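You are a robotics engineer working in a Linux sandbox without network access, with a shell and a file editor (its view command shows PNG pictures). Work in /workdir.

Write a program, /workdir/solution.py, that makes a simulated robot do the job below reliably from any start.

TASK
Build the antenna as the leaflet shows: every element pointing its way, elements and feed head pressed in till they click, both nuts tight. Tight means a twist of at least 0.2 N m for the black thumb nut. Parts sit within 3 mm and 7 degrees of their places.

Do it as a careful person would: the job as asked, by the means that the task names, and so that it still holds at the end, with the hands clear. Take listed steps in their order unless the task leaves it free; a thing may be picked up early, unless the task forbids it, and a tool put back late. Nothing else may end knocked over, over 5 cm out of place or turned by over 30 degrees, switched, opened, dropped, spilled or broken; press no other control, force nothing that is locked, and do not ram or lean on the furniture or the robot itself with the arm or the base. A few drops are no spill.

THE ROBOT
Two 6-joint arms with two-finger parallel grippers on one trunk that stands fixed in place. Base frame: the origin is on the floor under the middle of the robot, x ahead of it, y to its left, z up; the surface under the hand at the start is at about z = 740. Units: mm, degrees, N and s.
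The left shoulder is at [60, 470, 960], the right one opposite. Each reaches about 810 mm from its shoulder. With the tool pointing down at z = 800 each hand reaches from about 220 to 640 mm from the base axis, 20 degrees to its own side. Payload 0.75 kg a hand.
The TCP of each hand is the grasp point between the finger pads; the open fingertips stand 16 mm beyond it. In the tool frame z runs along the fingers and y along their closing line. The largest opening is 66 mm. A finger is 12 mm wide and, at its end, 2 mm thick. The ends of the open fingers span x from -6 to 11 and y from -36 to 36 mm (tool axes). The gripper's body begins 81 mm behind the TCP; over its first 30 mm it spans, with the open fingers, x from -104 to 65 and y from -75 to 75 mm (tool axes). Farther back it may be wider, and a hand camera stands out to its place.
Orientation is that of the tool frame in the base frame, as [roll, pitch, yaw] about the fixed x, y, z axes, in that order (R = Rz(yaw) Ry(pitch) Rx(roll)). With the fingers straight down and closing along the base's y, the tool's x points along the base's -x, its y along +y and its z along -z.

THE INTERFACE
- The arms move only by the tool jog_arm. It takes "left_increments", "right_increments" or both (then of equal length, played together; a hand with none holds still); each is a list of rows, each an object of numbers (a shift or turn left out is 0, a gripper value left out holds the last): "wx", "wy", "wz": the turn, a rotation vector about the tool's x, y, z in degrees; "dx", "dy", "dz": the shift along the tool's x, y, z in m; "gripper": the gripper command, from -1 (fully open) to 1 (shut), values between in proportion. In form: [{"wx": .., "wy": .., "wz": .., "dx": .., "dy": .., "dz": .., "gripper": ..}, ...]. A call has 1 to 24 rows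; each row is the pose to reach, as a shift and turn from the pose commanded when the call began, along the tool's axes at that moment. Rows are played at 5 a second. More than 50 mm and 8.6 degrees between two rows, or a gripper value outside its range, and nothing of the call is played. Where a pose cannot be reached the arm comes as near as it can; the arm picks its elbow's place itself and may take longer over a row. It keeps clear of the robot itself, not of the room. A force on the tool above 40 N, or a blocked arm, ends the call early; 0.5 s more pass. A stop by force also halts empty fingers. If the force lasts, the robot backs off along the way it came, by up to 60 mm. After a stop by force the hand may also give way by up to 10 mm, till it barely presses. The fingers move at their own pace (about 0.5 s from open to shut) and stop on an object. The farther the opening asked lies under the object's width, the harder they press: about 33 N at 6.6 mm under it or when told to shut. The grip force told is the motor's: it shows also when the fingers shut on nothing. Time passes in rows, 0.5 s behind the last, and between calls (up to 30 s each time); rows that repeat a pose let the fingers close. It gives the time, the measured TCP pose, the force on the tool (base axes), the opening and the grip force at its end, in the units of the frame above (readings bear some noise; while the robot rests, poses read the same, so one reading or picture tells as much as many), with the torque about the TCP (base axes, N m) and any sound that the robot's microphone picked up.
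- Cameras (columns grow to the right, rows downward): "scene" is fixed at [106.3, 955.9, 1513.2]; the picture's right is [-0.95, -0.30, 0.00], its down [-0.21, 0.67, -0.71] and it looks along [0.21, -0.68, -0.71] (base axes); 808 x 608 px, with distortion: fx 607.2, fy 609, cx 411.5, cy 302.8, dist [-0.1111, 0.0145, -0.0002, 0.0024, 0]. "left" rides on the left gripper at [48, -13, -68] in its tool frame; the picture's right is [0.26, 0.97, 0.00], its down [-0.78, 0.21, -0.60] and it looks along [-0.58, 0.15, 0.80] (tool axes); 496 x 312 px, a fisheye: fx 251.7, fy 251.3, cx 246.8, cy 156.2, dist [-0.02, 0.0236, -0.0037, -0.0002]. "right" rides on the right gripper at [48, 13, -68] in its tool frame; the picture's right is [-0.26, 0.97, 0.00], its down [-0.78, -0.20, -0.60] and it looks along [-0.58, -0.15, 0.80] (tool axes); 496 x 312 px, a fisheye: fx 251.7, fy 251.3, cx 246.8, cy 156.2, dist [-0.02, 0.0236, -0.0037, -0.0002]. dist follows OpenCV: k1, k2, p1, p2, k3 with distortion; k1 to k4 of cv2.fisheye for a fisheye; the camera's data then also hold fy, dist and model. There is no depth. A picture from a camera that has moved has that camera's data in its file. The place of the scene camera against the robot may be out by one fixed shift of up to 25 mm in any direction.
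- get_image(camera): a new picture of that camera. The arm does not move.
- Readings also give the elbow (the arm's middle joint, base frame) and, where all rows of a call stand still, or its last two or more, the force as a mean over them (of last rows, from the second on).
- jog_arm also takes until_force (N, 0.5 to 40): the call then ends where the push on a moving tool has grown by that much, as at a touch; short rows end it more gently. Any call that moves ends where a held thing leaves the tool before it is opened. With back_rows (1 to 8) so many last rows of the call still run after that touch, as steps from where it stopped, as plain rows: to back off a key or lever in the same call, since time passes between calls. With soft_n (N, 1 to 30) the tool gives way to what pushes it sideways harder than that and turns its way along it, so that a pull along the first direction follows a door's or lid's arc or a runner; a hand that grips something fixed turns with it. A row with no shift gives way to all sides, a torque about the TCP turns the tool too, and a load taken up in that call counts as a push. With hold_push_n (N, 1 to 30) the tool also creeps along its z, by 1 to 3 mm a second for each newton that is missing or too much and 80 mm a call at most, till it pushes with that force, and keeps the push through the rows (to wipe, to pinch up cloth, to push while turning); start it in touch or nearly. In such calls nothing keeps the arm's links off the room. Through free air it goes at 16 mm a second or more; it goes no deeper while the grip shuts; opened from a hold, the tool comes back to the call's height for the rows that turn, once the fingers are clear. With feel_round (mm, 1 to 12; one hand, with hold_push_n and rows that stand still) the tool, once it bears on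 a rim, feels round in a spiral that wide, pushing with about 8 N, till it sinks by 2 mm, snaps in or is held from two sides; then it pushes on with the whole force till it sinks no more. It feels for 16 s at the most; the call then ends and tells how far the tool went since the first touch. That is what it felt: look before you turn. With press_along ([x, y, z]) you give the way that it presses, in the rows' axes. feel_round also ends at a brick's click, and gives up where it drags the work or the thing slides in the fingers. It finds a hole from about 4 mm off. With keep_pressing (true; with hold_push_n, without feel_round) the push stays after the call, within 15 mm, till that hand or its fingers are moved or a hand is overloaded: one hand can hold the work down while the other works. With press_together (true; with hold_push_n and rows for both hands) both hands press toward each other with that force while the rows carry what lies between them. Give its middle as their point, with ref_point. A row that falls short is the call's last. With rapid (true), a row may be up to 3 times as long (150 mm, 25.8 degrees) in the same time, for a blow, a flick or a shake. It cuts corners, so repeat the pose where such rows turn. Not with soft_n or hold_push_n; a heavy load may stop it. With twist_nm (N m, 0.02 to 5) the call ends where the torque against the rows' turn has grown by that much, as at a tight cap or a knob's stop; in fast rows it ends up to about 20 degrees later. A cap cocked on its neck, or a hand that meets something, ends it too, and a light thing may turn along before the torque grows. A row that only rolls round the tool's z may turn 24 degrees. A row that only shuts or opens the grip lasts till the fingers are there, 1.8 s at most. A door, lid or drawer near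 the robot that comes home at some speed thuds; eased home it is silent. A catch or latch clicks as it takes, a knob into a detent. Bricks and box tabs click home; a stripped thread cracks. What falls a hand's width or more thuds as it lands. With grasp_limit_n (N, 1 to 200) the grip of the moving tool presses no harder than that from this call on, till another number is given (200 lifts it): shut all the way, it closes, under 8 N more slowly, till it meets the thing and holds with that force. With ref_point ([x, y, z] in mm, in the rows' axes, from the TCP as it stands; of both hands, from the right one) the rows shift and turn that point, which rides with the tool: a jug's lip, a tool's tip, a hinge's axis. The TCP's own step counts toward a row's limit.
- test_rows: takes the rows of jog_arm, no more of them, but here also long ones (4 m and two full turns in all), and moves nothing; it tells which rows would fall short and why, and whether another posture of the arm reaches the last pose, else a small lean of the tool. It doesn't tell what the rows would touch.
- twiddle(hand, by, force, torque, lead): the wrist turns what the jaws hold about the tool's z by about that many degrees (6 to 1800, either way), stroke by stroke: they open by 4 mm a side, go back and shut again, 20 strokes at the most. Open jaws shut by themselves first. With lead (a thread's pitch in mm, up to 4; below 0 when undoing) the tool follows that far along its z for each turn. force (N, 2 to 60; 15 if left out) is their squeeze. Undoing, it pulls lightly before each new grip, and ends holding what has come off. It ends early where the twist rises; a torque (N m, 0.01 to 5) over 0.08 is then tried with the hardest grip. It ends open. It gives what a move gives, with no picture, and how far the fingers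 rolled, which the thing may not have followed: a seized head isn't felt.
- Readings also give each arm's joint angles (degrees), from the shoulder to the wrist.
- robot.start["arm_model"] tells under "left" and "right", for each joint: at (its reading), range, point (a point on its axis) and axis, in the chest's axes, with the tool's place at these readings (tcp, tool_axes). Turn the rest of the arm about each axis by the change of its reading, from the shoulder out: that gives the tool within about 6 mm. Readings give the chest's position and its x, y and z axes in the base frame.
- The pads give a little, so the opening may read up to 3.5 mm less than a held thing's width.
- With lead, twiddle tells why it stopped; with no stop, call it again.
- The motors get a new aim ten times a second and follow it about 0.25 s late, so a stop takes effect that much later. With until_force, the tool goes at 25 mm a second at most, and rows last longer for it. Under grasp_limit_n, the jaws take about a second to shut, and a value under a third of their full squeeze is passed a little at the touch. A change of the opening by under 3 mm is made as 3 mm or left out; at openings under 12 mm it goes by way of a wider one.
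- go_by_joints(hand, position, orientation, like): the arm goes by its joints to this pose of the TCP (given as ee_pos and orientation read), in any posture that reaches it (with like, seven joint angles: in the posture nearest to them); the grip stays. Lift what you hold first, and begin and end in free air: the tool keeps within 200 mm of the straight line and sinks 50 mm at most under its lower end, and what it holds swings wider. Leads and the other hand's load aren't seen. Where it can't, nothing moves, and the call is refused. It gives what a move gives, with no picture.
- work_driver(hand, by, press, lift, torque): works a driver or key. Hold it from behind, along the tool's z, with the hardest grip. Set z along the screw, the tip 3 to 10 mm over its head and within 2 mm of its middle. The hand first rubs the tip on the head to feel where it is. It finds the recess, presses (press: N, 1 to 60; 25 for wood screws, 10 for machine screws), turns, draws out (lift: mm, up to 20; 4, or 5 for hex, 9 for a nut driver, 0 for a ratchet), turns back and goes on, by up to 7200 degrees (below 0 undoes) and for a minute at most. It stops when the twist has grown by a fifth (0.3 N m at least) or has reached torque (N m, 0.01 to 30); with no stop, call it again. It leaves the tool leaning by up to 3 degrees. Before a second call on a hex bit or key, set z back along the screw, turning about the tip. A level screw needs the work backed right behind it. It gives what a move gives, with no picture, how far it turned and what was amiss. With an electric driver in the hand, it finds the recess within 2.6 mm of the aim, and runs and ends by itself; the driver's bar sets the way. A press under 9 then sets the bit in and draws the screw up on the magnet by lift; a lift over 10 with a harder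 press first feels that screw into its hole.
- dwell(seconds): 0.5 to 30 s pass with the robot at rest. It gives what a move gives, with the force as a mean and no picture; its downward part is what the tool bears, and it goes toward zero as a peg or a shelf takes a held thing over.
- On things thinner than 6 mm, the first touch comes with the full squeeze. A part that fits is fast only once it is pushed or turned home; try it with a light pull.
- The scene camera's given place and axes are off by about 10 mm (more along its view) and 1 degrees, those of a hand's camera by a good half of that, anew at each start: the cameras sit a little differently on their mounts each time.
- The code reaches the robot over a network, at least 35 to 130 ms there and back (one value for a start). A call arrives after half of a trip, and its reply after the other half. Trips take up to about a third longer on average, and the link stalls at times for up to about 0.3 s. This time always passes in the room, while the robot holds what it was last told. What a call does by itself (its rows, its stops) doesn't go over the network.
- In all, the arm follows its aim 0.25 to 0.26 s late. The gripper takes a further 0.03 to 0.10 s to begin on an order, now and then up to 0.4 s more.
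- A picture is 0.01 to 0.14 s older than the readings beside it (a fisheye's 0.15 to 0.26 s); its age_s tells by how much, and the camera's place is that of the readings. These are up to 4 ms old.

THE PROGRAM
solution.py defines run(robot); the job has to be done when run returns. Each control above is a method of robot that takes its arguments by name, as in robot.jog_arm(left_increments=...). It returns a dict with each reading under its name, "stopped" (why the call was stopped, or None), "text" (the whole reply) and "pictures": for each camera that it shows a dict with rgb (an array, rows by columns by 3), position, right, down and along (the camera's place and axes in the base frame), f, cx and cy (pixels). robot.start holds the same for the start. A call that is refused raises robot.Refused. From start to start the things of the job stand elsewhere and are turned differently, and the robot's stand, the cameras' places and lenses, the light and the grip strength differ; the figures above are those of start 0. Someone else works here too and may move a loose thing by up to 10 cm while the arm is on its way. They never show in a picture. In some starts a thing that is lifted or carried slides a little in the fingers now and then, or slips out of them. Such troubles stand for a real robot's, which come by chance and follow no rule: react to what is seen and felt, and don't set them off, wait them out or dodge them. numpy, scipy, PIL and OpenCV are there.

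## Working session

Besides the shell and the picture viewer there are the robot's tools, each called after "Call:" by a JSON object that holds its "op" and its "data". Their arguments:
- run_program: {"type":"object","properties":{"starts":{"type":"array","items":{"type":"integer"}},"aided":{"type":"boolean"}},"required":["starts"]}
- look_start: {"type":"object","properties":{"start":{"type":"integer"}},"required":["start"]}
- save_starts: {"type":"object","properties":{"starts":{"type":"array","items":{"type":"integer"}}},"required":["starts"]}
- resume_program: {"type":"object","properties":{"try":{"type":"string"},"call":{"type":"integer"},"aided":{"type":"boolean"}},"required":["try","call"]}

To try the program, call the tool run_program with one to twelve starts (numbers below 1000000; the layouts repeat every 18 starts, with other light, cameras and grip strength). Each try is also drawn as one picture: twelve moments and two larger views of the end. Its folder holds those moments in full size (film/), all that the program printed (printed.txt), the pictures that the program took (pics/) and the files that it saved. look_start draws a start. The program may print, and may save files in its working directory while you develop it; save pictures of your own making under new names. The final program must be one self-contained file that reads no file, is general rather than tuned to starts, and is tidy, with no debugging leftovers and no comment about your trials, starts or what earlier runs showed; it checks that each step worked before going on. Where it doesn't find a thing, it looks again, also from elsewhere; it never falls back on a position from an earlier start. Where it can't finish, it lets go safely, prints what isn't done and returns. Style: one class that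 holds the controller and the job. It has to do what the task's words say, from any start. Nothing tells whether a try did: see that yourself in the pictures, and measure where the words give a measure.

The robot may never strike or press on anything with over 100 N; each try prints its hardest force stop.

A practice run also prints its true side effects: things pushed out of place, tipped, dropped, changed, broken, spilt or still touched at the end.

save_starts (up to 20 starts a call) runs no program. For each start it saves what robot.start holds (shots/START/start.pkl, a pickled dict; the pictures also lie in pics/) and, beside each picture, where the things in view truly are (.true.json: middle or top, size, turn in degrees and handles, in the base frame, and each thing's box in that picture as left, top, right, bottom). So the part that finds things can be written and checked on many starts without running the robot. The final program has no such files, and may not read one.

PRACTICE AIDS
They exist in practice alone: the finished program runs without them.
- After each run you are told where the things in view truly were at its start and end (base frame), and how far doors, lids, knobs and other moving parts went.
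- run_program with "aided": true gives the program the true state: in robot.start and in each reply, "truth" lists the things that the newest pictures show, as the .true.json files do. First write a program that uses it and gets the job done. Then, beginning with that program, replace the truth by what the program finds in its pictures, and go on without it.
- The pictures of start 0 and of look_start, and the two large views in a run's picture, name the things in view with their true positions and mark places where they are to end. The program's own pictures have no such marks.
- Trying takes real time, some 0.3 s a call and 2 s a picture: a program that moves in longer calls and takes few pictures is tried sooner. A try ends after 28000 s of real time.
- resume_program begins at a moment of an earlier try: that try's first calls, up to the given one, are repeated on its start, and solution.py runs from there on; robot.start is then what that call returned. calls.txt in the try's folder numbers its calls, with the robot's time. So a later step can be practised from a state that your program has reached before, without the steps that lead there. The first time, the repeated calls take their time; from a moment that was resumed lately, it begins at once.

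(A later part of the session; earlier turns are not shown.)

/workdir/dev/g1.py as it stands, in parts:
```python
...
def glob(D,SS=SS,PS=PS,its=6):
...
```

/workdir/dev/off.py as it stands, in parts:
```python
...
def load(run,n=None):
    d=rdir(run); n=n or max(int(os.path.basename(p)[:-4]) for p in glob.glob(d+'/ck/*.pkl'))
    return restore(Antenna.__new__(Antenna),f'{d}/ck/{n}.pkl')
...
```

```bash
cd /workdir; cat src/i_look.py
```

```text
    # ------------------------------------------------------------ looking

    def screens(self, *apart):
        """The known things, as what may hide others."""
        return [(thing.shape, thing.pose, .5) for thing in self.things if thing.pose is not None and thing not in apart]

    def pose_view(self, view):
        """Gives a view its camera's place and its finger mask, by the present calibration."""
        arm = self.arms[view.side < 0]
        view.pose = grip_pose(arm.side, view.readings, arm.errors) @ to_pose(arm.errors[9:]) @ arm.mount
        if arm.gain is not None:
            if view.opening not in arm.masks:
                arm.masks[view.opening] = finger_mask(view, arm.mount, view.opening)
            view.gain, view.mask = arm.gain, arm.masks[view.opening]
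        return view

    def look(self, arm):
        self.read(self.robot.dwell(seconds=.5))
        view = make_view(self.robot.get_image(camera=arm.name)['pictures'][arm.name])
        view.side, view.readings, view.opening = arm.side, arm.readings, round(arm.opening)
        return self.pose_view(view)

    def vantage(self, arm, target, reach, like, *apart):
        """A pose of the hand, turned much as like is, from which its camera sees a point at that reach; and its cost."""
        yaw, pitch, roll, stretch = (axis.ravel() for axis in np.meshgrid(
            (0, -20, 20, -45, 45, -90, 90, -135, 135, 180), (0, -15, 15, -30, 30), (0, -15, 15, -30, 30), (1, 1.25, 1.6)))
        aims = apply(arm.mount, np.outer(reach * stretch, unit(np.array([0, -.3, 1]))))
        poses = move(*target) @ turn('y', pitch) @ turn('x', roll) @ turn('z', yaw) @ placed(like, 0) @ move(*-aims.T)
        costs = abs(yaw) / 40 + np.hypot(pitch, roll) / 15 + 8 * (stretch - 1) + strain(arm.side, poses)
        points = self.surroundings(arm, hands=False)
        screens = [(shape, inv(pose)) for shape, pose, _ in self.screens(arm.load, *apart)]

        def trouble(index):
            eye = apply(poses[index], arm.mount[:3, 3])
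            hidden = any(entry(shape, apply(local, eye), apply(local, [target]))[0] < .93 for shape, local in screens)
            return crowding(self.room(arm, poses[index], points), 14, 16) + 3 * hidden
        cost, index = cheapest(costs, trouble, 150)
        return cost, None if index is None else poses[index]

    def look_at(self, arms, target, reach, like, *apart):
        """A view of a point by whichever of the arms has the best one, in a list that is empty if none has any."""
        options = [(*self.vantage(arm, target, reach, like, *apart), arm) for arm in arms]
        _, pose, arm = min(options, key=lambda option: option[0] + 3 * (option[2].load is not None) + option[2].parked)
        if pose is None:
            return []
        self.park(self.other(arm))
        self.travel(arm, pose, None if arm.load else OPEN)
        return [self.look(arm)]

    def sight_boom(self, view):
        """Finds the lower boom in a view and takes that into the calibration."""
        arm, boom = self.arms[view.side < 0], self.boom
        reach = 40 if not arm.sightings else 24 if len(arm.sightings) < 4 else 12
        result = seek(self.pose_view(view), boom.shape, boom.pose, reach, [10, 10, 10, 3, 3, 3])
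        if result.score > .45 and result.count > 110:
            root = np.linalg.cholesky(result.knowledge + 1e-6 * np.eye(6)).T
            arm.sightings.append((view.readings, inv(view.pose) @ result.pose, root))
            boom.pose = calibrate(self.arms, boom.pose)

    def seat_camera(self, arm, views):
        """Finds how a camera sits on its hand, from what stays the same in its views: the open fingers."""
        still = Record(**vars(views[0]))
        still.image, still.gain = (np.median([getattr(view, name) for view in views], 0).astype(np.float32)
                                   for name in ('image', 'gain'))
        still.pose, still.mask = arm.mount, np.full_like(still.mask, 1e9)
        mount, score = find_mount(still, arm.opening)
        if score > .6:
            arm.mount, arm.gain, arm.masks = mount, still.gain, {}
        return score > .6

    def find_lower_boom(self):
        """Looks along the bench from above until the views agree on where the colour bands of the lower boom show.
        Its stand is toward the back, while the upper boom, which looks much the same, may lie before it."""
        left, views, finds = self.arms[0], [], []
        for x, y, yaw in ((380, 200, 0), (450, 330, 0), (450, 180, 0), (380, 360, 0), (420, 80, 20), (420, 460, 0), (300, 260, -20)):
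            self.travel(left, move(x, y, TABLE + 250) @ turn('z', yaw) @ DOWN, OPEN)
            views.append(self.look(left))
            pose, bands = band_pose(views[-1:], BOOM_TOP, lambda poses: poses[:, 1, 1] > .95)
            finds.append((max(0, bands + min(0, pose[0, 3] - 420) / 8), pose))
            support = [own / 10 + sum(score for score, other in finds if gap(pose, other)[0] < 70) for own, pose in finds]
            if len(views) > 2 and max(support) > 9:
                self.boom.pose = finds[np.argmax(support)][1]
                return views
        raise RuntimeError('the lower boom is not to be seen')

    def calibrate_arms(self):
        """Shows the lower boom to each hand's camera from several sides, and learns how arms and cameras are off."""
        for arm in self.arms:
            arm.errors, arm.sightings = USUAL_ERRORS, []
        self.read(self.reply)
        self.park(self.arms[1])
        views = self.find_lower_boom()
        slants = ((0, 0, 0, 250), (0, 15, 25, 200), (70, 0, -15, 210), (165, 25, 0, 240), (-65, -10, 0, 210), (-15, -30, 0, 200),
                  (0, -10, -30, 200))
        for arm, places in zip(self.arms, ((150, 230, 200, 150, 70, 110, 60), (250, 270, 240, 260, 290, 230, 280))):
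            for attempt in range(3):
                for place, (yaw, pitch, roll, reach) in zip(places, slants):
                    like = turn('y', pitch) @ turn('x', roll * arm.side * -1) @ turn('z', yaw * arm.side + 20 * attempt) @ DOWN
                    views += self.look_at([arm], apply(self.boom.pose, (0, -place, 0)), reach + 25, like)
                own = [view for view in views if view.side == arm.side]
                arm.sightings = []
                if self.seat_camera(arm, own):
                    for view in own:
                        self.sight_boom(view)
                if len(arm.sightings) >= 5:
                    break
            else:
                raise RuntimeError(f'the {arm.name} camera does not make out the lower boom')
        return views

    def stations(self, yaw=0.):
        """Views that cover the bench, one after the other."""
        for row, y in enumerate(np.linspace(BENCH[1][1] - 90, BENCH[1][0] + 90, 7)):
            for x in (-150, 90)[::1 if row % 2 else -1]:
                target = apply(self.boom.pose, (x, y, FLOOR))
                yield from self.look_at(self.arms, target, 320, turn('z', yaw) @ DOWN)

    def find_fixtures(self, views):
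        """Finds the leaflet, the racks, the trays and the like, to keep clear of them."""
        self.add('stand', stand(), 'white', self.boom.pose)
        self.add('base plate', base_plate(), 'black', self.boom.pose)
        screens, area = self.screens(), BENCH + self.boom.pose[:2, 3:]
        board = leaflet()
        plan = plan_view(views, [(area[0, 1] - 160, area[0, 1] + 40), area[1]], TABLE, screens)
        guess = outline_poses(plan, board, np.arange(-15, 15, .5), 1)[0]
        near = nearest_views(views, apply(guess, (20, 0, 30)), [], 6)
        self.add('leaflet', board, 'many', fit(near, board, guess, [8, 8, .1, .1, 10, 2], screens, (8, 5, 3, 2)).pose)
        self.detect(views, [True])
        screens, upper = self.screens(), next(thing for thing in self.things if thing.kind == 'upper boom')
        plans = {height: plan_view(views, area, TABLE + height, screens) for height in (8, 20)}
        for kind, (shape, paint, height, count) in fixtures().items():
            guesses = outline_poses(plans[8 if height < 10 else 20], shape, np.arange(-45, 45, 2.), count + 5)
            if kind == 'rest' and upper.pose is not None:
                guesses += [frame(apply(upper.pose, upper.shape.middle + [0, y, 0]), (0, 0, 1), np.cross(upper.pose[:3, 1], (0, 0, 1)))
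                            for y in range(-60, 61, 8)]
            finds, top = [], shape.cloud[shape.cloud[:, 2] > -.1]
            for guess in guesses:
                near = nearest_views(views, guess[:3, 3], [], 5)
                result = fit(near, shape, placed(guess, (*guess[:2, 3], TABLE + height)), [4, 4, 1, .3, .3, 3], screens)
                shares = paint_share(near, apply(result.pose, top), paint, screens)
                finds += [result] * int(result.score > .3 and (shares > .6).sum() > (shares < .2).sum())
            taken = []
            for result in sorted(finds, key=merit, reverse=True):
                if len(taken) < count and self.vacant(apply(result.pose, top[::20]), taken).all():
                    taken.append(self.add(kind, shape, paint, result.pose))

    def vacant(self, points, others=None):
        """Which points lie over the bench, before the leaflet and outside some things (all known ones unless told)."""
        flat = points.reshape(-1, 3)
        local = apply(inv(self.boom.pose), flat)[:, :2]
        free = ((local > np.array(BENCH)[:, 0]) & (local < np.array(BENCH)[:, 1])).all(1)
        for thing in self.things:
            if thing.kind == 'leaflet':
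                local = apply(inv(thing.pose), flat)
                free &= (local[:, 0] < 0) | (abs(local[:, 1]) > 220)
            elif thing.pose is not None and free.any() and (others is None or thing in others):
                free[free] = distance(thing.shape, apply(inv(thing.pose), flat[free])) > 3
        return free.reshape(points.shape[:-1])

    def candidates(self, views, thing, highest):
        """Fits of a part at all the places in the views where it might be."""
        def masks(*paints):
            return [(other.shape, other.pose, 1.5) for other in self.things
                    if other.pose is not None and (other.paint in paints or other.kind == 'element')]
        screens = self.screens()
        if thing.kind == 'upper boom':
            pose = band_pose(views, TABLE + 25, lambda poses: self.vacant(apply(poses, thing.shape.middle + [0, 0, 8])),
                             masks('many'))[0]
            near = nearest_views(views, apply(pose, thing.shape.middle), [], 6)
            return [best_fit(near, thing.shape, pose @ thing.alike, [6, 6, 6, 3, 8, 3], screens, 6)]
        points = meeting_points(views, thing.paint, masks('many', thing.paint), self.vacant, highest)
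        if thing.paint == 'white':
            points += meeting_points(views, 'bright white', masks('many'), self.vacant, highest)
            points += [apply(other.pose, (0, 0, 11)) for other in self.things if other.kind == 'holder']
        if thing.last_seen is not None:
            points += [self.target(step)[:3, 3] for step in self.steps if step.begun and not step.done and step.kind == thing.kind]
        return [find_part(views, thing, point, screens) for index, point in enumerate(points)
                if all(norm(point - earlier) > 4 for earlier in points[:index])]

    def missing(self):
        return [thing for thing in self.things if thing.pose is None]

    def detect(self, views, sizes=(True, False), highest=62):
        """Looks in the views for the parts whose places are not known. The large one and the best fits are dealt out first."""
        for large in sizes:
            sorts = {(thing.kind, thing.paint): thing for thing in self.missing() if (thing.kind == 'upper boom') == large}
            finds = [(result, sort) for sort, thing in sorts.items() for result in self.candidates(views, thing, highest)]
            for result, sort in sorted(finds, key=lambda find: -find[0].score * find[0].count / (find[0].count + 10)):
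                thing = next((thing for thing in self.missing() if (thing.kind, thing.paint) == sort), None)
                needed = .42 if result.pose[2, 3] < TABLE + 45 else .55
                if (thing and result.score > needed and result.count > 20
                        and self.vacant(apply(result.pose, thing.shape.bounds[0, 1] * (.8, 0, 0)))):
                    near = nearest_views(views, apply(result.pose, thing.shape.middle), [], 5)
                    screens = screens_before(near, apply(result.pose, thing.shape.cloud), self.screens())
                    thing.pose = self.resting_fit(near, thing, result.pose, screens).pose

    def bedded(self, thing, pose, near=6):
        """A part's pose, set down onto what the part lies on if that is near."""
        points = apply(pose, thing.shape.cloud)
        drop = points[:, 2].min() - TABLE
        if thing.kind == 'upper boom' and drop > 4:     # its rest hardly shows under it
            drop -= 8
        for other in self.things:
            if other.kind in ('tray', 'rest', 'rack', 'holder', 'base plate'):
                top = headroom(other.shape, other.pose) + TABLE + np.ptp(other.shape.corners[:, 2])
                over = distance(other.shape, apply(inv(other.pose), points * [1, 1, 0] + [0, 0, top - 2])) < -1
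                drop = (points[over, 2] - top).min(initial=drop)
        return move(z=-drop) @ pose if abs(drop) < near else pose

    def resting_fit(self, views, thing, rough, screens):
        """Refines a pose of a part that lies on something: flat on a face, unless the views clearly say otherwise."""
        size, middle = np.ptp(thing.shape.corners, axis=0), apply(rough, thing.shape.middle)
        along = rough[:3, size.argmax()] * (size.max() > 50)
        faces = np.vstack([rough[:3, :3].T, -rough[:3, :3].T])
        swing = np.cross(faces[faces[:, 2].argmax()], unit([0, 0, 1] - along * along[2]))
        flat = placed(to_pose(np.r_[0, 0, 0, unit(swing) * np.degrees(np.arcsin(norm(swing)))]), middle) @ move(*-middle) @ rough
        about = frame(middle, (0, 0, 1), along + [1e-3, 0, 0])
        flat, free = (fit(views, thing.shape, self.bedded(thing, pose), [4, 4, 1, *tilts, 6], screens, (4, 2, 1.5), pose, about)
                      for pose, tilts in ((flat, (.3, 3 if along.any() else .3)), (rough, (4, 4))))
        return clearly_best(flat, free)

    def survey(self):
        views, more = self.calibrate_arms(), list(self.stations())
        for view in more:
            self.sight_boom(view)
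        views = [self.pose_view(view) for view in views + more]
        self.read(self.reply)
        if all(thing.kind != 'leaflet' for thing in self.things):
            self.find_fixtures(views)
        self.detect(views)
        for yaw in (70, -70):
            if self.missing():
                views += self.stations(yaw)
                self.detect(views)

    @staticmethod
    def lose(thing):
        if thing.pose is not None:
            thing.last_seen, thing.pose, thing.plainness = apply(thing.pose, thing.shape.middle), None, 0.

    def revise(self, views):
        """Forgets the places of those loose parts that the views speak against."""
        for thing in self.things:
            if thing.loose and thing.pose is not None and not self.holder(thing):
                screens = self.screens(thing)
                near = nearest_views(views, apply(thing.pose, thing.shape.middle), screens, 3)
                result = fit(near, thing.shape, thing.pose, [2] * 6, screens, (4, 2, 1.5))
                if result.count > 40 and result.score < .3:
                    self.lose(thing)

    def search(self, thing, views=()):
        """Looks for a part: in the views at hand, round the place where it was, and then all over the bench."""
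        def more_views():
            for yaw, pitch, roll in ((0, 0, 0), (20, -20, 20), (-60, 10, -20), (170, 15, 10)) * (thing.last_seen is not None):
                like = turn('y', pitch) @ turn('x', roll) @ turn('z', yaw) @ DOWN
                yield self.look_at(self.arms, np.r_[thing.last_seen[:2], TABLE + 20], 300, like)
            for yaw in (0, 70, -70):
                yield list(self.stations(yaw + 30 * thing.vain_searches))
                for other in self.things:
                    if other.loose and other.paint == thing.paint and not self.holder(other):
                        self.lose(other)
        if thing.vain_searches < 2:
            views = list(views)
            for fresh in more_views():
                views += fresh
                if len(views) > 1:
                    self.revise(views)
                    self.detect(views, highest=140)
                if thing.pose is not None:
                    return
        thing.vain_searches += 1
        raise RuntimeError(f'the {thing.name} is not to be found')

    def confirm(self, thing, views):
        """Refines the pose of a part on the bench. Tells whether it lies as was thought; if not, it is sought."""
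        before = thing.pose
        screens = screens_before(views, apply(before, thing.shape.cloud), self.screens(thing))
        rough = best_fit(views, thing.shape, before @ thing.alike, [3, 3, 3, 5, 5, 5], screens, 6)
        if rough.score < .65 and thing.kind != 'upper boom':
            rough = clearly_best(rough, find_part(views, thing, before[:3, 3], self.screens(thing)))
        if rough.score < thing.plainness - .1:      # an earlier view has shown better which side is up
            rough = best_fit(views, thing.shape, unrolled(thing, rough.pose), [3, 3, 3, 5, 5, 5], screens, 6)
        result = self.resting_fit(views, thing, rough.pose, screens)
        latest = fit(views[-1:], thing.shape, result.pose, [.5] * 6, screens, (1.5,))
        if result.score < .38 or (latest.count > 15 and latest.score < .25):
            self.lose(thing)
            self.search(thing, views[-1:])
            return False
        thing.pose, thing.plainness = result.pose, max(thing.plainness, result.score)
        far, turned = gap(before, thing.pose)
        return far < 5 and turned < 12

    def load_screens(self, arm, view):
        return self.screens(arm.load) + [(hand_shape(arm.side, round(arm.opening)), arm.pose, .5)] * (view.side != arm.side)

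    def fit_load(self, arm, views, guesses):
        """The best fit, from some guesses, of the part in a hand, as either camera shows it."""
        shape, own = arm.load.shape, views[0].side == arm.side
        spread = [2, .5, 1.2, 1, 3, 1] if own else [2, 2, 2, 5, 4, 1]
        if own and arm.load.kind == 'element':  # seen from within its plane, the bare rod misleads as to its slope
            shape, spread[4] = Record(**{**vars(shape), 'edges': shape.edges[shape.edges[:, 19] != 2]}), .7
        screens = screens_before(views, apply(guesses, shape.cloud[::9]).reshape(-1, 3), self.load_screens(arm, views[0]))
        return max((fit(views, shape, guess, spread, screens, (8, 5, 3, 2, 1.5), about=arm.pose) for guess in guesses), key=merit)

    @staticmethod
    def seat_load(arm, pose):
        """Takes note of how a part sits in a hand, and of whether that grasp will still do to mount it."""
        thing = arm.load
        thing.pose, arm.grasp['pose'] = pose, inv(pose) @ arm.pose
        far, turned = gap(thing.grasps['pose'][thing.grasps['firm']], arm.grasp['pose'])
        arm.grasp['firm'] = arm.misses < 2 and ((far < 5.5) & (turned < 14)).any()

    def measure_load(self, arm, view):
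        """Finds how a part sits in a hand. Tells whether it sits as was thought; if not, it is examined.
        Each examination lowers what is asked of the view."""
        thing, own = arm.load, view.side == arm.side
        swing = slide(view, thing.shape, thing.pose, 14, self.load_screens(arm, view))[1]
        slid = placed(thing.pose, apply(view.pose @ swing @ inv(view.pose), thing.pose[:3, 3]))
        result = clearly_best(*(self.fit_load(arm, [view], pose[None]) for pose in (thing.pose, slid)))
        astray = max(np.divide(gap(thing.pose, result.pose), (3, 5) if own else (8, 12))) / (1 + .6 * arm.examined)
        agreed = astray < 1 and result.score > (.33 if arm.examined else .35 + .2 * astray)
        if agreed:
            self.seat_load(arm, result.pose)
        elif arm.examined < 2:
            self.examine(arm)
            return False
        return True

    def examine(self, arm):
        """Shows a held part to the other hand's camera, which looks at it from two sides: it may have slid or swung
        between the pads. If it is not made out, it is laid down to be sought."""
        thing, other, views = arm.load, self.other(arm), []
        self.park(other)
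        self.travel(arm, move(360, 50 * arm.side, TABLE + 215) @ turn('x', -30 * arm.side) @ DOWN)
        self.check_load(arm)
        for yaw in (20, -20):
            slant = turn('z', yaw * arm.side) @ turn('x', 50 * arm.side) @ DOWN
            self.travel(other, placed(slant, arm.pose[:3, 3]) @ move(*-apply(other.mount, (0, -50, 190))), OPEN)
            views.append(self.look(other))
        self.park(other)
        self.check_load(arm)
        result = self.find_load(arm, views)
        if result.score < .42 or result.count < 30:
            self.empty_hands()
            self.lose(thing)
            raise RuntimeError(f'the {thing.name} did not show in the {arm.name} hand')
        aside = arm.pose[:3, 1] @ (result.pose - thing.pose)[:3, 3]     # ill seen from here, and fixed by the pads
        self.seat_load(arm, move(*-arm.pose[:3, 1] * aside * (abs(aside) < 4)) @ result.pose)
        arm.examined += 1

    def find_load(self, arm, views):
        """The best fit of a held part in the other hand's views, which are first set right by the fingers that hold it."""
        thing, fingers = arm.load, make_shape([(finger_solid(side, arm.opening, (0, 53)), 'black') for side in (1, -1)])
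        seen = fit(views, fingers, arm.pose, [3, 3, 3, .3, .3, .3], [(thing.shape, thing.pose, .5)], (10, 6, 3, 2, 1.5)).pose
        for view in views:
            view.pose = arm.pose @ inv(seen) @ view.pose
        result, screens = self.fit_load(arm, views, thing.pose @ thing.alike), self.load_screens(arm, views[0])
        if result.score < .7:
            poses = slipped_poses(views, thing, arm.pose @ move(z=-4), screens)
            result = clearly_best(result, self.fit_load(arm, views, (poses[:, None] @ thing.alike).reshape(-1, 4, 4)))
        if result.score < .55 and thing.kind != 'upper boom':
            result = clearly_best(result, find_part(views, thing, result.pose[:3, 3], screens))
        likely = self.fit_load(arm, views, unrolled(thing, result.pose))
        return likely if thing.kind == 'upper boom' else clearly_best(likely, result)

    def site(self, view, step):
        """Where a step's place on the antenna appears to lie in a view."""
        base, goal = step.base, step.base.pose @ step.place
        result = fit([view], base.shape, base.pose, [2, 2, 1, .5, .5, .6], self.screens(base), (6, 4, 2, 1.5), about=goal)
        return result.pose @ step.place if result.score > .35 else goal
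```

```bash
cd /workdir; ls runs | grep 051; d=runs/051_start152; ls $d; cat $d/printed.txt; sed -n '1395,1520p' $d/calls.txt | cut -c1-200; cat dev/t4.py
```

```text
051_start145
051_start146
051_start147
051_start148
051_start150
051_start151
051_start152
051_start153
051_start155
051_start156
051_start157
051_start162
calls.txt
film
film.png
pics
printed.txt
solution.py
the left arm was stopped: stopped in row 2 (left hand): the force on the tool passed its limit at 40 N (the readings are from after the stop); the commanded pose is now the measured one
the left arm was stopped: stopped in row 1 (left hand): the force on the tool passed its limit at 40 N (the readings are from after the stop); the commanded pose is now the measured one
the left hand missed the white feed head
the left hand missed the white feed head
the left hand missed the white feed head
the left hand missed the white feed head
the left hand missed the white feed head
the left hand missed the white feed head
the left hand missed the white feed head
the left hand missed the white feed head
the left hand missed the white feed head
the left hand missed the white feed head
the left hand missed the white feed head
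the left hand missed the white feed head
Not done: white feed head
1395 2813.7 s jog_arm
1396 2814.7 s jog_arm
1397 2815.7 s jog_arm
1398 2816.9 s dwell
1399 2817.0 s get_image
1400 2818.2 s jog_arm
1401 2819.2 s jog_arm
1402 2820.2 s jog_arm
1403 2821.2 s jog_arm
1404 2822.2 s jog_arm
1405 2823.2 s jog_arm
1406 2829.5 s jog_arm
1407 2830.5 s jog_arm
1408 2832.0 s jog_arm
1409 2833.6 s jog_arm
1410 2834.7 s dwell
1411 2834.8 s get_image
1412 2841.3 s jog_arm
1413 2842.6 s jog_arm
1414 2843.7 s dwell
1415 2843.8 s get_image
1416 2845.8 s jog_arm
1417 2847.0 s dwell
1418 2847.1 s get_image
1419 2848.6 s jog_arm
1420 2849.6 s jog_arm
1421 2850.4 s jog_arm
1422 2851.2 s jog_arm
1423 2852.0 s jog_arm
1424 2853.0 s jog_arm
1425 2854.4 s jog_arm
1426 2855.9 s jog_arm
1427 2857.5 s jog_arm
1428 2859.8 s jog_arm
1429 2860.9 s dwell
1430 2861.0 s get_image
1431 2863.1 s jog_arm
1432 2864.2 s dwell
1433 2864.3 s get_image
1434 2865.8 s jog_arm
1435 2866.8 s jog_arm
1436 2867.6 s jog_arm
1437 2868.4 s jog_arm
1438 2869.2 s jog_arm
1439 2870.2 s jog_arm
1440 2871.6 s jog_arm
1441 2873.0 s jog_arm
1442 2874.6 s jog_arm
1443 2877.0 s jog_arm
1444 2878.1 s dwell
1445 2878.2 s get_image
1446 2880.2 s jog_arm
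1447 2881.3 s dwell
1448 2881.5 s get_image
1449 2882.9 s jog_arm
1450 2883.9 s jog_arm
1451 2884.7 s jog_arm
1452 2885.5 s jog_arm
1453 2886.3 s jog_arm
1454 2887.3 s jog_arm
1455 2888.8 s jog_arm
1456 2890.2 s jog_arm
1457 2891.8 s jog_arm
1458 2894.1 s jog_arm
1459 2895.2 s dwell
1460 2895.3 s get_image
1461 2897.4 s jog_arm
1462 2898.6 s dwell
1463 2898.7 s get_image
1464 2900.1 s jog_arm
1465 2901.1 s jog_arm
1466 2902.1 s jog_arm
1467 2902.9 s jog_arm
1468 2903.7 s jog_arm
1469 2904.6 s jog_arm
1470 2905.6 s jog_arm
1471 2907.0 s jog_arm
1472 2908.4 s jog_arm
1473 2910.0 s jog_arm
1474 2912.3 s jog_arm
1475 2913.6 s dwell
1476 2913.7 s get_image
1477 2915.8 s jog_arm
1478 2916.9 s dwell
1479 2917.0 s get_image
1480 2918.5 s jog_arm
1481 2919.5 s jog_arm
1482 2920.3 s jog_arm
1483 2921.1 s jog_arm
1484 2921.9 s jog_arm
1485 2923.1 s jog_arm
1486 2924.5 s jog_arm
1487 2925.9 s jog_arm
1488 2927.7 s jog_arm
1489 2930.0 s jog_arm
1490 2931.1 s dwell
1491 2931.2 s get_image
1492 2933.3 s jog_arm
1493 2934.4 s dwell
1494 2934.5 s get_image
1495 2936.0 s jog_arm
1496 2936.9 s jog_arm
1497 2937.7 s jog_arm
1498 2938.5 s jog_arm
1499 2939.3 s jog_arm
1500 2940.7 s jog_arm
1501 2942.1 s jog_arm
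1502 2943.5 s jog_arm
1503 2945.1 s jog_arm
1504 2947.4 s jog_arm
1505 2948.5 s dwell
1506 2948.6 s get_image
1507 2950.7 s jog_arm
1508 2951.8 s dwell
1509 2951.9 s get_image
1510 2953.3 s jog_arm
1511 2954.1 s jog_arm
1512 2954.9 s jog_arm
1513 2955.8 s jog_arm
1514 2956.6 s jog_arm
1515 2957.6 s jog_arm
1516 2959.0 s jog_arm
1517 2960.4 s jog_arm
1518 2962.0 s jog_arm
1519 2964.3 s jog_arm
1520 2965.4 s dwell
from devrun import *
STOP=int(open('/workdir/dev/stop.txt').read())
def run(robot):
    c,resumed=begin(robot)
    try:
        if STOP==0: c.survey(); return
        c.steps=c.steps[:STOP]
        c.build()
    except Exception: say(traceback.format_exc())
```

```bash
cd /workdir; ls shots/152 shots/152/pics; python3 - <<'E'
import json,glob
for f in glob.glob('shots/152/**/*scene*.true.json',recursive=True):
    d=json.load(open(f))
    for t in (d if isinstance(d,list) else d.get('things',d)):
        print({k:v for k,v in t.items() if k!='box'})
E
cat > solution.py <<'E'
def run(robot):
    s = robot.start
    print(s['text'])
    for c in ('left', 'scene'):
        robot.get_image(camera=c)
E
```

```text
shots/152:
pics
start.pkl

shots/152/pics:
000_left.json
000_left.png
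000_left.true.json
000_right.json
000_right.png
000_right.true.json
000_scene.json
000_scene.png
000_scene.true.json
{'name': 'upper boom', 'centre': [300.0, 120.0, 758.0], 'size': [380.0, 20.0, 20.0], 'yaw': -90.0, 'tilt': 0, 'foot_top_z': [748.0, 768.0]}
{'name': 'red antenna element', 'centre': [431.0, 576.0, 747.0], 'size': [18.0, 159.0, 29.0], 'yaw': -6.0, 'tilt': 90, 'foot_top_z': [736.0, 759.0]}
{'name': 'red antenna element', 'centre': [586.0, -125.0, 760.0], 'size': [18.0, 159.0, 29.0], 'yaw': -90.0, 'tilt': 4, 'foot_top_z': [740.0, 779.0]}
{'name': 'orange antenna element', 'centre': [382.0, 127.0, 747.0], 'size': [18.0, 134.0, 29.0], 'yaw': -88.0, 'tilt': 90, 'foot_top_z': [736.0, 759.0]}
{'name': 'orange antenna element', 'centre': [381.0, -311.0, 747.0], 'size': [18.0, 134.0, 29.0], 'yaw': -95.0, 'tilt': 90, 'foot_top_z': [736.0, 759.0]}
{'name': 'yellow antenna element', 'centre': [385.0, 245.0, 747.0], 'size': [18.0, 113.0, 29.0], 'yaw': -124.0, 'tilt': 90, 'foot_top_z': [736.0, 759.0]}
{'name': 'yellow antenna element', 'centre': [521.0, -310.0, 747.0], 'size': [18.0, 113.0, 29.0], 'yaw': -46.0, 'tilt': 90, 'foot_top_z': [736.0, 759.0]}
{'name': 'green antenna element', 'centre': [570.0, 626.0, 747.0], 'size': [18.0, 96.0, 29.0], 'yaw': 48.0, 'tilt': 90, 'foot_top_z': [736.0, 759.0]}
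{'name': 'green antenna element', 'centre': [609.0, 144.0, 747.0], 'size': [18.0, 96.0, 29.0], 'yaw': 46.0, 'tilt': 90, 'foot_top_z': [736.0, 759.0]}
{'name': 'blue antenna element', 'centre': [407.0, 436.0, 747.0], 'size': [18.0, 81.0, 29.0], 'yaw': 57.0, 'tilt': 90, 'foot_top_z': [736.0, 759.0]}
{'name': 'purple antenna element', 'centre': [608.0, 250.0, 748.0], 'size': [18.0, 69.0, 29.0], 'yaw': 133.0, 'tilt': 90, 'foot_top_z': [736.0, 759.0]}
{'name': 'purple antenna element', 'centre': [657.0, -263.0, 748.0], 'size': [18.0, 69.0, 29.0], 'yaw': 52.0, 'tilt': 90, 'foot_top_z': [736.0, 759.0]}
{'name': 'brass spacer', 'centre': [344.0, 342.0, 750.0], 'size': [20.0, 19.0, 20.0], 'yaw': -19.0, 'tilt': 0, 'foot_top_z': [740.0, 760.0]}
{'name': 'white spacer', 'centre': [446.0, 75.0, 750.0], 'size': [20.0, 19.0, 20.0], 'yaw': 130.0, 'tilt': 0, 'foot_top_z': [740.0, 760.0]}
{'name': 'black thumb nut', 'centre': [638.0, -72.0, 748.0], 'size': [26.0, 25.0, 17.0], 'yaw': -29.0, 'tilt': 0, 'foot_top_z': [740.0, 757.0]}
{'name': 'black thumb nut', 'centre': [394.0, -56.0, 748.0], 'size': [26.0, 25.0, 17.0], 'yaw': 46.0, 'tilt': 0, 'foot_top_z': [740.0, 757.0]}
```

Call:
{"op": "resume_program", "data": {"try": "051_start152", "call": 1441}}

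```text
start 152: the program ran to its end; ended at 2873 s after 2 calls; force stops 2, the hardest at 40 N; side effects: none; picture: runs/053_start152/film.png
truly, at the start (base frame, mm): upper boom middle [300.0, 120.0, 758.0], turned -90.0 degrees; red antenna element middle [431.0, 576.0, 747.0], turned -6.0 degrees; red antenna element middle [586.0, -125.0, 760.0], turned -90.0 degrees; orange antenna element middle [382.0, 127.0, 747.0], turned -88.0 degrees; orange antenna element middle [381.0, -311.0, 747.0], turned -95.0 degrees; yellow antenna element middle [385.0, 245.0, 747.0], turned -124.0 degrees; yellow antenna element middle [521.0, -310.0, 747.0], turned -46.0 degrees; green antenna element middle [570.0, 626.0, 747.0], turned 48.0 degrees; green antenna element middle [609.0, 144.0, 747.0], turned 46.0 degrees; blue antenna element middle [407.0, 436.0, 747.0], turned 57.0 degrees; purple antenna element middle [608.0, 250.0, 748.0], turned 133.0 degrees; purple antenna element middle [657.0, -263.0, 748.0], turned 52.0 degrees; brass spacer middle [344.0, 342.0, 750.0], turned -19.0 degrees; white spacer middle [446.0, 75.0, 750.0], turned 130.0 degrees; black thumb nut middle [638.0, -72.0, 748.0], turned -29.0 degrees; black thumb nut middle [394.0, -56.0, 748.0], turned 46.0 degrees
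truly, at the end (base frame, mm): upper boom middle [500.0, 140.0, 840.0], turned -90.0 degrees; red antenna element middle [429.0, 275.0, 852.0], turned 91.0 degrees; red antenna element middle [571.0, 275.0, 812.0], turned -90.0 degrees; orange antenna element middle [442.0, 218.0, 812.0], turned 90.0 degrees; orange antenna element middle [558.0, 219.0, 852.0], turned -90.0 degrees; yellow antenna element middle [547.0, 168.0, 812.0], turned -89.0 degrees; yellow antenna element middle [452.0, 167.0, 852.0], turned 90.0 degrees; green antenna element middle [539.0, 121.0, 852.0], turned -90.0 degrees; green antenna element middle [461.0, 121.0, 812.0], turned 90.0 degrees; blue antenna element middle [468.0, 79.0, 852.0], turned 90.0 degrees; blue antenna element middle [531.0, 79.0, 812.0], turned -90.0 degrees; purple antenna element middle [475.0, 39.0, 812.0], turned 90.0 degrees; purple antenna element middle [525.0, 39.0, 852.0], turned -90.0 degrees; brass spacer middle [500.0, 314.0, 820.0], turned -81.0 degrees; white spacer middle [500.0, 2.0, 820.0], turned -126.0 degrees; black thumb nut middle [500.0, 2.0, 858.0], turned 13.0 degrees
t: 2873.0
left_ee_pos: [248.9, 253.1, 809.0]
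left_orientation: [177.7, 33.2, 87.4]
left_contact_force: [0.4, -0.9, -2.7]
left_mean force: [1.08, -1.33, -2.3]
left_moment: [0.07, -0.08, 0.07]
left_gripper_width: 17.0
left_finger_force: 0.0
left_joint angles: [30.1, 6.7, 0.0, 149.6, 81.1, 28.1, -137.2]
left_elbow: [141.0, 423.0, 1251.0]
right_ee_pos: [279.3, -538.7, 1017.2]
right_orientation: [179.0, 0.5, -177.3]
right_contact_force: [-0.6, 0.5, 0.2]
right_mean force: [-0.11, 0.11, -0.13]
right_moment: [-0.02, -0.03, 0.01]
right_gripper_width: 17.6
right_finger_force: 0.1
right_joint angles: [-18.4, -24.1, 0.0, 122.0, 1.1, 82.0, -21.3]
right_elbow: [-4.9, -448.7, 1257.9]
left joints allow a turn about the tool's z of: [40.0, -310.0]
chest position: [0.1, 0.1, 959.9]
chest axes: [[1.0, 0.0, 0.0], [0.0, 1.0, 0.0], [0.0, 0.0, 1.0]]
stops so far: 2, the hardest at 40 N
```

Call:
{"op": "resume_program", "data": {"try": "051_start152", "call": 1439}}

```text
start 152: the program ran to its end; ended at 2870 s after 2 calls; force stops 2, the hardest at 40 N; side effects: none; picture: runs/054_start152/film.png
truly, at the start (base frame, mm): upper boom middle [300.0, 120.0, 758.0], turned -90.0 degrees; red antenna element middle [431.0, 576.0, 747.0], turned -6.0 degrees; red antenna element middle [586.0, -125.0, 760.0], turned -90.0 degrees; orange antenna element middle [382.0, 127.0, 747.0], turned -88.0 degrees; orange antenna element middle [381.0, -311.0, 747.0], turned -95.0 degrees; yellow antenna element middle [385.0, 245.0, 747.0], turned -124.0 degrees; yellow antenna element middle [521.0, -310.0, 747.0], turned -46.0 degrees; green antenna element middle [570.0, 626.0, 747.0], turned 48.0 degrees; green antenna element middle [609.0, 144.0, 747.0], turned 46.0 degrees; blue antenna element middle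 [407.0, 436.0, 747.0], turned 57.0 degrees; purple antenna element middle [608.0, 250.0, 748.0], turned 133.0 degrees; purple antenna element middle [657.0, -263.0, 748.0], turned 52.0 degrees; brass spacer middle [344.0, 342.0, 750.0], turned -19.0 degrees; white spacer middle [446.0, 75.0, 750.0], turned 130.0 degrees; black thumb nut middle [638.0, -72.0, 748.0], turned -29.0 degrees; black thumb nut middle [394.0, -56.0, 748.0], turned 46.0 degrees
truly, at the end (base frame, mm): upper boom middle [500.0, 140.0, 840.0], turned -90.0 degrees; red antenna element middle [429.0, 275.0, 852.0], turned 91.0 degrees; red antenna element middle [571.0, 275.0, 812.0], turned -90.0 degrees; orange antenna element middle [442.0, 218.0, 812.0], turned 90.0 degrees; orange antenna element middle [558.0, 219.0, 852.0], turned -90.0 degrees; yellow antenna element middle [547.0, 168.0, 812.0], turned -89.0 degrees; yellow antenna element middle [452.0, 167.0, 852.0], turned 90.0 degrees; green antenna element middle [539.0, 121.0, 852.0], turned -90.0 degrees; green antenna element middle [461.0, 121.0, 812.0], turned 90.0 degrees; blue antenna element middle [468.0, 79.0, 852.0], turned 90.0 degrees; blue antenna element middle [531.0, 79.0, 812.0], turned -90.0 degrees; purple antenna element middle [475.0, 39.0, 812.0], turned 90.0 degrees; purple antenna element middle [525.0, 39.0, 852.0], turned -90.0 degrees; brass spacer middle [500.0, 314.0, 820.0], turned -81.0 degrees; white spacer middle [500.0, 2.0, 820.0], turned -126.0 degrees; black thumb nut middle [500.0, 2.0, 858.0], turned 13.0 degrees
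t: 2870.2
left_ee_pos: [249.6, 252.0, 808.4]
left_orientation: [177.6, 33.0, 87.5]
left_contact_force: [3.4, -2.5, -4.4]
left_moment: [0.05, -0.06, 0.08]
left_gripper_width: 16.9
left_finger_force: 0.0
left_joint angles: [30.4, 6.8, 0.0, 149.4, 81.2, 27.7, -136.8]
left_elbow: [142.0, 422.0, 1251.0]
right_ee_pos: [279.0, -538.7, 1017.2]
right_orientation: [179.0, 0.5, -177.3]
right_contact_force: [0.8, 0.3, 0.5]
right_moment: [-0.03, 0.02, 0.01]
right_gripper_width: 17.6
right_finger_force: 0.1
right_joint angles: [-18.4, -24.1, 0.0, 122.0, 1.1, 82.0, -21.3]
right_elbow: [-4.9, -449.1, 1258.0]
left joints allow a turn about the tool's z of: [40.0, -310.0]
chest position: [0.1, 0.1, 959.9]
chest axes: [[1.0, 0.0, 0.0], [0.0, 1.0, 0.0], [0.0, 0.0, 1.0]]
stops so far: 2, the hardest at 40 N
```

```bash
cd /workdir; cat src/h_ctl.py; ls runs | tail -4
```

```text
class Antenna:
    """The controller and the job. A step that goes wrong raises RuntimeError, and the job takes it up again."""

    def __init__(self, robot):
        self.robot = robot
        self.arms = [Record(name=name, side=side, errors=USUAL_ERRORS, sightings=[], lead=np.zeros(6), masks={},
                            gain=None, load=None, parked=False) for name, side in (('left', 1), ('right', -1))]
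        self.things, self.tried, self.snapped, self.dice = [], None, False, np.random.default_rng(0)
        self.add('robot', robot_base(), 'black', np.eye(4))
        self.boom = self.add('lower boom', lower_boom(), 'many')
        for colour in COLOURS:
            self.add_parts('element', colour, element(colour), 2)
        self.add_parts('spacer', 'brass', spacer('brass'))
        self.add_parts('spacer', 'white', spacer('white'))
        self.add_parts('upper boom', 'many', upper_boom())
        self.add_parts('nut', 'black', thumb_nut(), 2)
        self.add_parts('feed head', 'white', feed_head())
        self.steps = self.leaflet_steps()
        self.read(robot.start)
        for arm in self.arms:
            picture = robot.start['pictures'][arm.name]
            arm.mount = inv(arm.tool @ TIP) @ frame(picture['position'], picture['along'], picture['right'])

    def add(self, kind, shape, paint, pose=None, loose=False, **more):
        self.things.append(Record(number=len(self.things), name=kind if paint == 'many' else f'{paint} {kind}', kind=kind,
                                  shape=shape, paint=paint, pose=pose, loose=loose, **more))
        return self.things[-1]

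    def add_parts(self, kind, paint, shape, count=1):
        same, alike, resting = attitudes(kind, shape)
        for _ in range(count):
            self.add(kind, shape, paint, loose=True, same=same, alike=alike, resting=resting, grasps=make_grasps(kind, shape),
                     last_seen=None, vain_searches=0, plainness=0.)

    def other(self, arm):
        return self.arms[arm is self.arms[0]]

    def holder(self, thing):
        return next((arm for arm in self.arms if arm.load is thing), None)

    # ------------------------------------------------------------ moving

    def read(self, reply):
        self.reply = reply
        self.snapped |= bool(re.search('heard.*(snap|click)', reply['text']))
        for arm in self.arms:
            arm.tool = move(*reply[arm.name + '_ee_pos'])
            arm.tool[:3, :3] = Rotation.from_euler('xyz', reply[arm.name + '_orientation'], degrees=True).as_matrix()
            arm.opening = reply[arm.name + '_gripper_width']
            self.take_readings(arm, solve_joints(arm.side, arm.tool))
        return reply

    @staticmethod
    def take_readings(arm, readings):
        arm.readings = readings
        arm.joints = readings + joint_errors(arm.side, readings, arm.errors)
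        arm.pose = links(arm.side, arm.joints)[-1] @ TIP
        if arm.load:
            arm.load.pose = arm.pose @ inv(arm.grasp['pose'])

    def jog(self, arm, steps, opening=None, **options):
        """Plays steps (mm and degrees) from the commanded pose of the tool."""
        rows = [dict(zip(('dx', 'dy', 'dz', 'wx', 'wy', 'wz'), (step * [.001, .001, .001, 1, 1, 1]).tolist()))
                for step in np.asarray(steps, float)]
        if opening is not None:
            rows = [dict(row, gripper=float(np.clip(1 - 2 * opening / OPEN, -1, 1))) for row in rows]
        try:
            return self.read(self.robot.jog_arm(**{arm.name + '_increments': rows}, **options))
        except self.robot.Refused as refusal:
            raise RuntimeError(f'a move of the {arm.name} arm was refused: {refusal}') from refusal

    def follow(self, arm, path, opening=None, extra=0., **until):
        """Leads the joints through true angles, one set a row, aiming each ahead by as much as friction holds it back.
        until: what is to end the move early. Tells whether that came about."""
        reached, lead, aims = arm.readings, np.clip(arm.lead, -FRICTION, FRICTION), [arm.readings + arm.lead]
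        for target in path - joint_errors(arm.side, path, arm.errors):
            moving = abs(target - reached) > .02
            lead, reached = np.where(moving, np.sign(target - reached) * FRICTION, lead), np.where(moving, target, reached)
            aims.append(reached + lead * (1 + extra))
        poses = links(arm.side, aims - SAG)[-1]
        far, turned = gap(poses[:-1], poses[1:])
        counts = np.maximum(far / 44, turned / 7.8).astype(int) + 1
        aims = np.vstack([aims[0], *[np.linspace(a, b, n + 1)[1:] for a, b, n in zip(aims, aims[1:], counts)], aims[-1]])
        poses = links(arm.side, aims - SAG)[-1]
        for first in range(0, len(poses) - 1, 24):
            last = min(first + 24, len(poses) - 1)
            stopped = self.jog(arm, to_step(inv(poses[first]) @ poses[first + 1:last + 1]), opening, **until)['stopped']
            far, turned = gap(arm.tool, poses[last])
            pressing = not stopped and norm(self.reply[arm.name + '_contact_force']) > 18
            if stopped or not until and (far > (40 if pressing else 55) or turned > 9):
                arm.lead = aims[last] - arm.readings if pressing else SAG
                if until:
                    return True
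                raise RuntimeError(f'the {arm.name} arm was stopped: {stopped or "it fell short"}')
        arm.lead = lead
        return False

    def bear(self, arm, path, forces, **until):
        """Follows a path while the hand bears straight down on something with some forces, one a row."""
        path = path - np.outer(forces, give(arm.side, arm.joints))
        stopped = self.follow(arm, path, **until)
        arm.lead = arm.lead + (path[-1] - arm.joints) * (not stopped)
        return stopped

    def line(self, arm, goal, opening=None, pace=12.):
        """Moves the fingertips straight to a pose, easing in."""
        far, turned = gap(arm.pose, goal)
        shares = np.linspace(0, 1, int(max(far / pace, turned / 4) + 2.5))[1:]
        path = solve_joints(arm.side, between(arm.pose, goal, np.sin(shares * np.pi / 2)) @ inv(TIP))
        if leeway(path).min() < -4:
            raise RuntimeError(f'the {arm.name} arm cannot reach that far')
        self.follow(arm, path, opening)

    def settle(self, arm, goal, tolerances, point=(0, 0, 0)):
        """Nudges the joints until a point that rides with the hand is where it is when the hand is at the goal.
        tolerances: along and about the room's axes. Joints that need not turn back for it do most of the work.
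        Where the hand meets something, it gives up and takes back the nudges that went into pressing."""
        stuck, owed, best, idle = np.zeros(6), np.zeros(6), np.inf, 0
        for _ in range(14):
            poses = links(arm.side, arm.joints + np.r_[np.zeros((1, 6)), np.eye(6) / 10])[-1] @ TIP
            errors = np.c_[apply(poses, point) - apply(goal, point), to_step(poses @ inv(goal))[:, 3:]] / tolerances
            if abs(errors[0]).max() < 1:
                return True
            idle = idle + 1 if abs(norm(errors[0]) - best) < .15 * best else 0
            best = best if idle else norm(errors[0])
            if idle > 2 or norm(self.reply[arm.name + '_contact_force']) > 20:
                break
            slopes, effort = (errors[1:] - errors[0]).T * 10, np.full(6, .5)
            for _ in range(2):
                change = -np.linalg.solve(slopes.T @ slopes + np.diag(effort), slopes.T @ errors[0])
                effort = np.where(change * arm.lead < 0, 40 * FRICTION, .5)
            change = np.where(abs(change) * norm(slopes, axis=0) > .25, .85 * change, 0)
            before, extra = arm.joints, np.where(change * arm.lead < 0, -CAUTION, .3 * (stuck * change > 0))
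            self.follow(arm, (arm.joints + change)[None], extra=extra)
            stuck = np.where((arm.joints - before) * change < .25 * change ** 2, change, 0)
            owed = np.where((stuck != 0) | (change == 0), owed + stuck + extra * arm.lead, 0)
        arm.lead = arm.lead + owed
        self.follow(arm, arm.joints[None])
        return False

    def sweep(self, arm, stations, opening=None, pace=32.):
        """Moves by the joints through stations of true angles."""
        path = joint_path(arm.side, [arm.joints, *stations], pace)
        self.follow(arm, np.vstack([path[1:-1], path[-1] + (path[-2] - path[-1]) * np.array([[.45], [.15], [0]])]), opening)

    def surroundings(self, arm, *apart, hands=True):
        """Points on all that an arm has to keep clear of."""
        other = self.other(arm)
        bodies = [(thing.shape, thing.pose) for thing in self.things
                  if thing.pose is not None and thing is not arm.load and thing not in apart]
        bodies += [(hand_shape(other.side, round(other.opening)), other.pose)] * hands
        return np.vstack([apply(pose, shape.cloud) for shape, pose in bodies])

    @staticmethod
    def room(arm, pose, points, opening=None):
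        """How far a hand at a pose, and what it holds, keep from the points and from the bench."""
        bodies = [(hand_shape(arm.side, round(opening or arm.opening)), pose)]
        if arm.load:
            bodies.append((arm.load.shape, pose @ inv(arm.grasp['pose'])))
        return min(min(clearance(shape, place, points), headroom(shape, place)) for shape, place in bodies)

    def travel(self, arm, goal, opening=None):
        """Moves by the joints to a pose, round whatever is in the way."""
        def joints_at(pose):
            return np.clip(solve_joints(arm.side, pose @ inv(TIP)), LOWEST + 1, HIGHEST - 1)

        def trouble(index):
            poses = links(arm.side, joint_path(arm.side, [arm.joints, *ways[index]], 10))[-1] @ TIP
            steps = np.arange(len(poses))
            needed = np.minimum(15, np.minimum(ends[0] - 2 + 2 * steps, ends[1] - 2 + 2 * steps[::-1]))
            margin = body_room(arm.side, poses, widest)
            cost = 2 * max(0, min(22, margin[0], margin[-1]) - margin.min())
            for step in np.argsort(poses[:, 2, 3]):
                room = self.room(arm, poses[step], points, widest)
                cost += max(0, needed[step] - room) ** 2 / 5
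                if cost > 60 or room < min(3, needed[step]):
                    return np.inf
            return cost

        def exits(pose):
            poses = [move(z=height) @ pose for height in (0, 40, 100, 170)]
            return [joints_at(pose) for pose in poses + [pose @ move(z=-back) for back in (60, 130) if lean(pose) > 15]]

        points, widest, end = self.surroundings(arm), max(arm.opening, opening or 0), joints_at(goal)
        ends = [self.room(arm, pose, points, widest) for pose in (arm.pose, goal)]
        starts = [[first] for first in exits(arm.pose)]
        if arm.load:
            starts += [joints_at(move(x, y, (0, 100)) @ arm.pose) for x, y, _ in ring(80, 0, 8)]
        ways = [[end]]
        for first, last in itertools.product(starts, exits(goal)):
            middle = links(arm.side, (first[-1] + last) / 2)[-1] @ TIP
            ways.append([*first, last, end])
            ways += [[*first, joints_at(placed(middle, (x, middle[1, 3], z))), last, end] for x, z in ((380, 950), (420, 1030))]
        lengths = np.array([norm(np.diff([arm.joints, *way], axis=0), axis=1).sum() / 25 for way in ways])
        index = cheapest(lengths, trouble)[1]
        if index is None:
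            raise RuntimeError(f'the {arm.name} arm finds no free way')
        arm.parked = False
        self.sweep(arm, ways[index], opening)

    def park(self, arm):
        if not arm.parked:
            self.travel(arm, move(280, 540 * arm.side, 1000) @ DOWN)
            arm.parked = True

    def set_fingers(self, arm, opening):
        self.jog(arm, np.zeros((3, 6)), opening)
051_start157
051_start162
053_start152
054_start152
```

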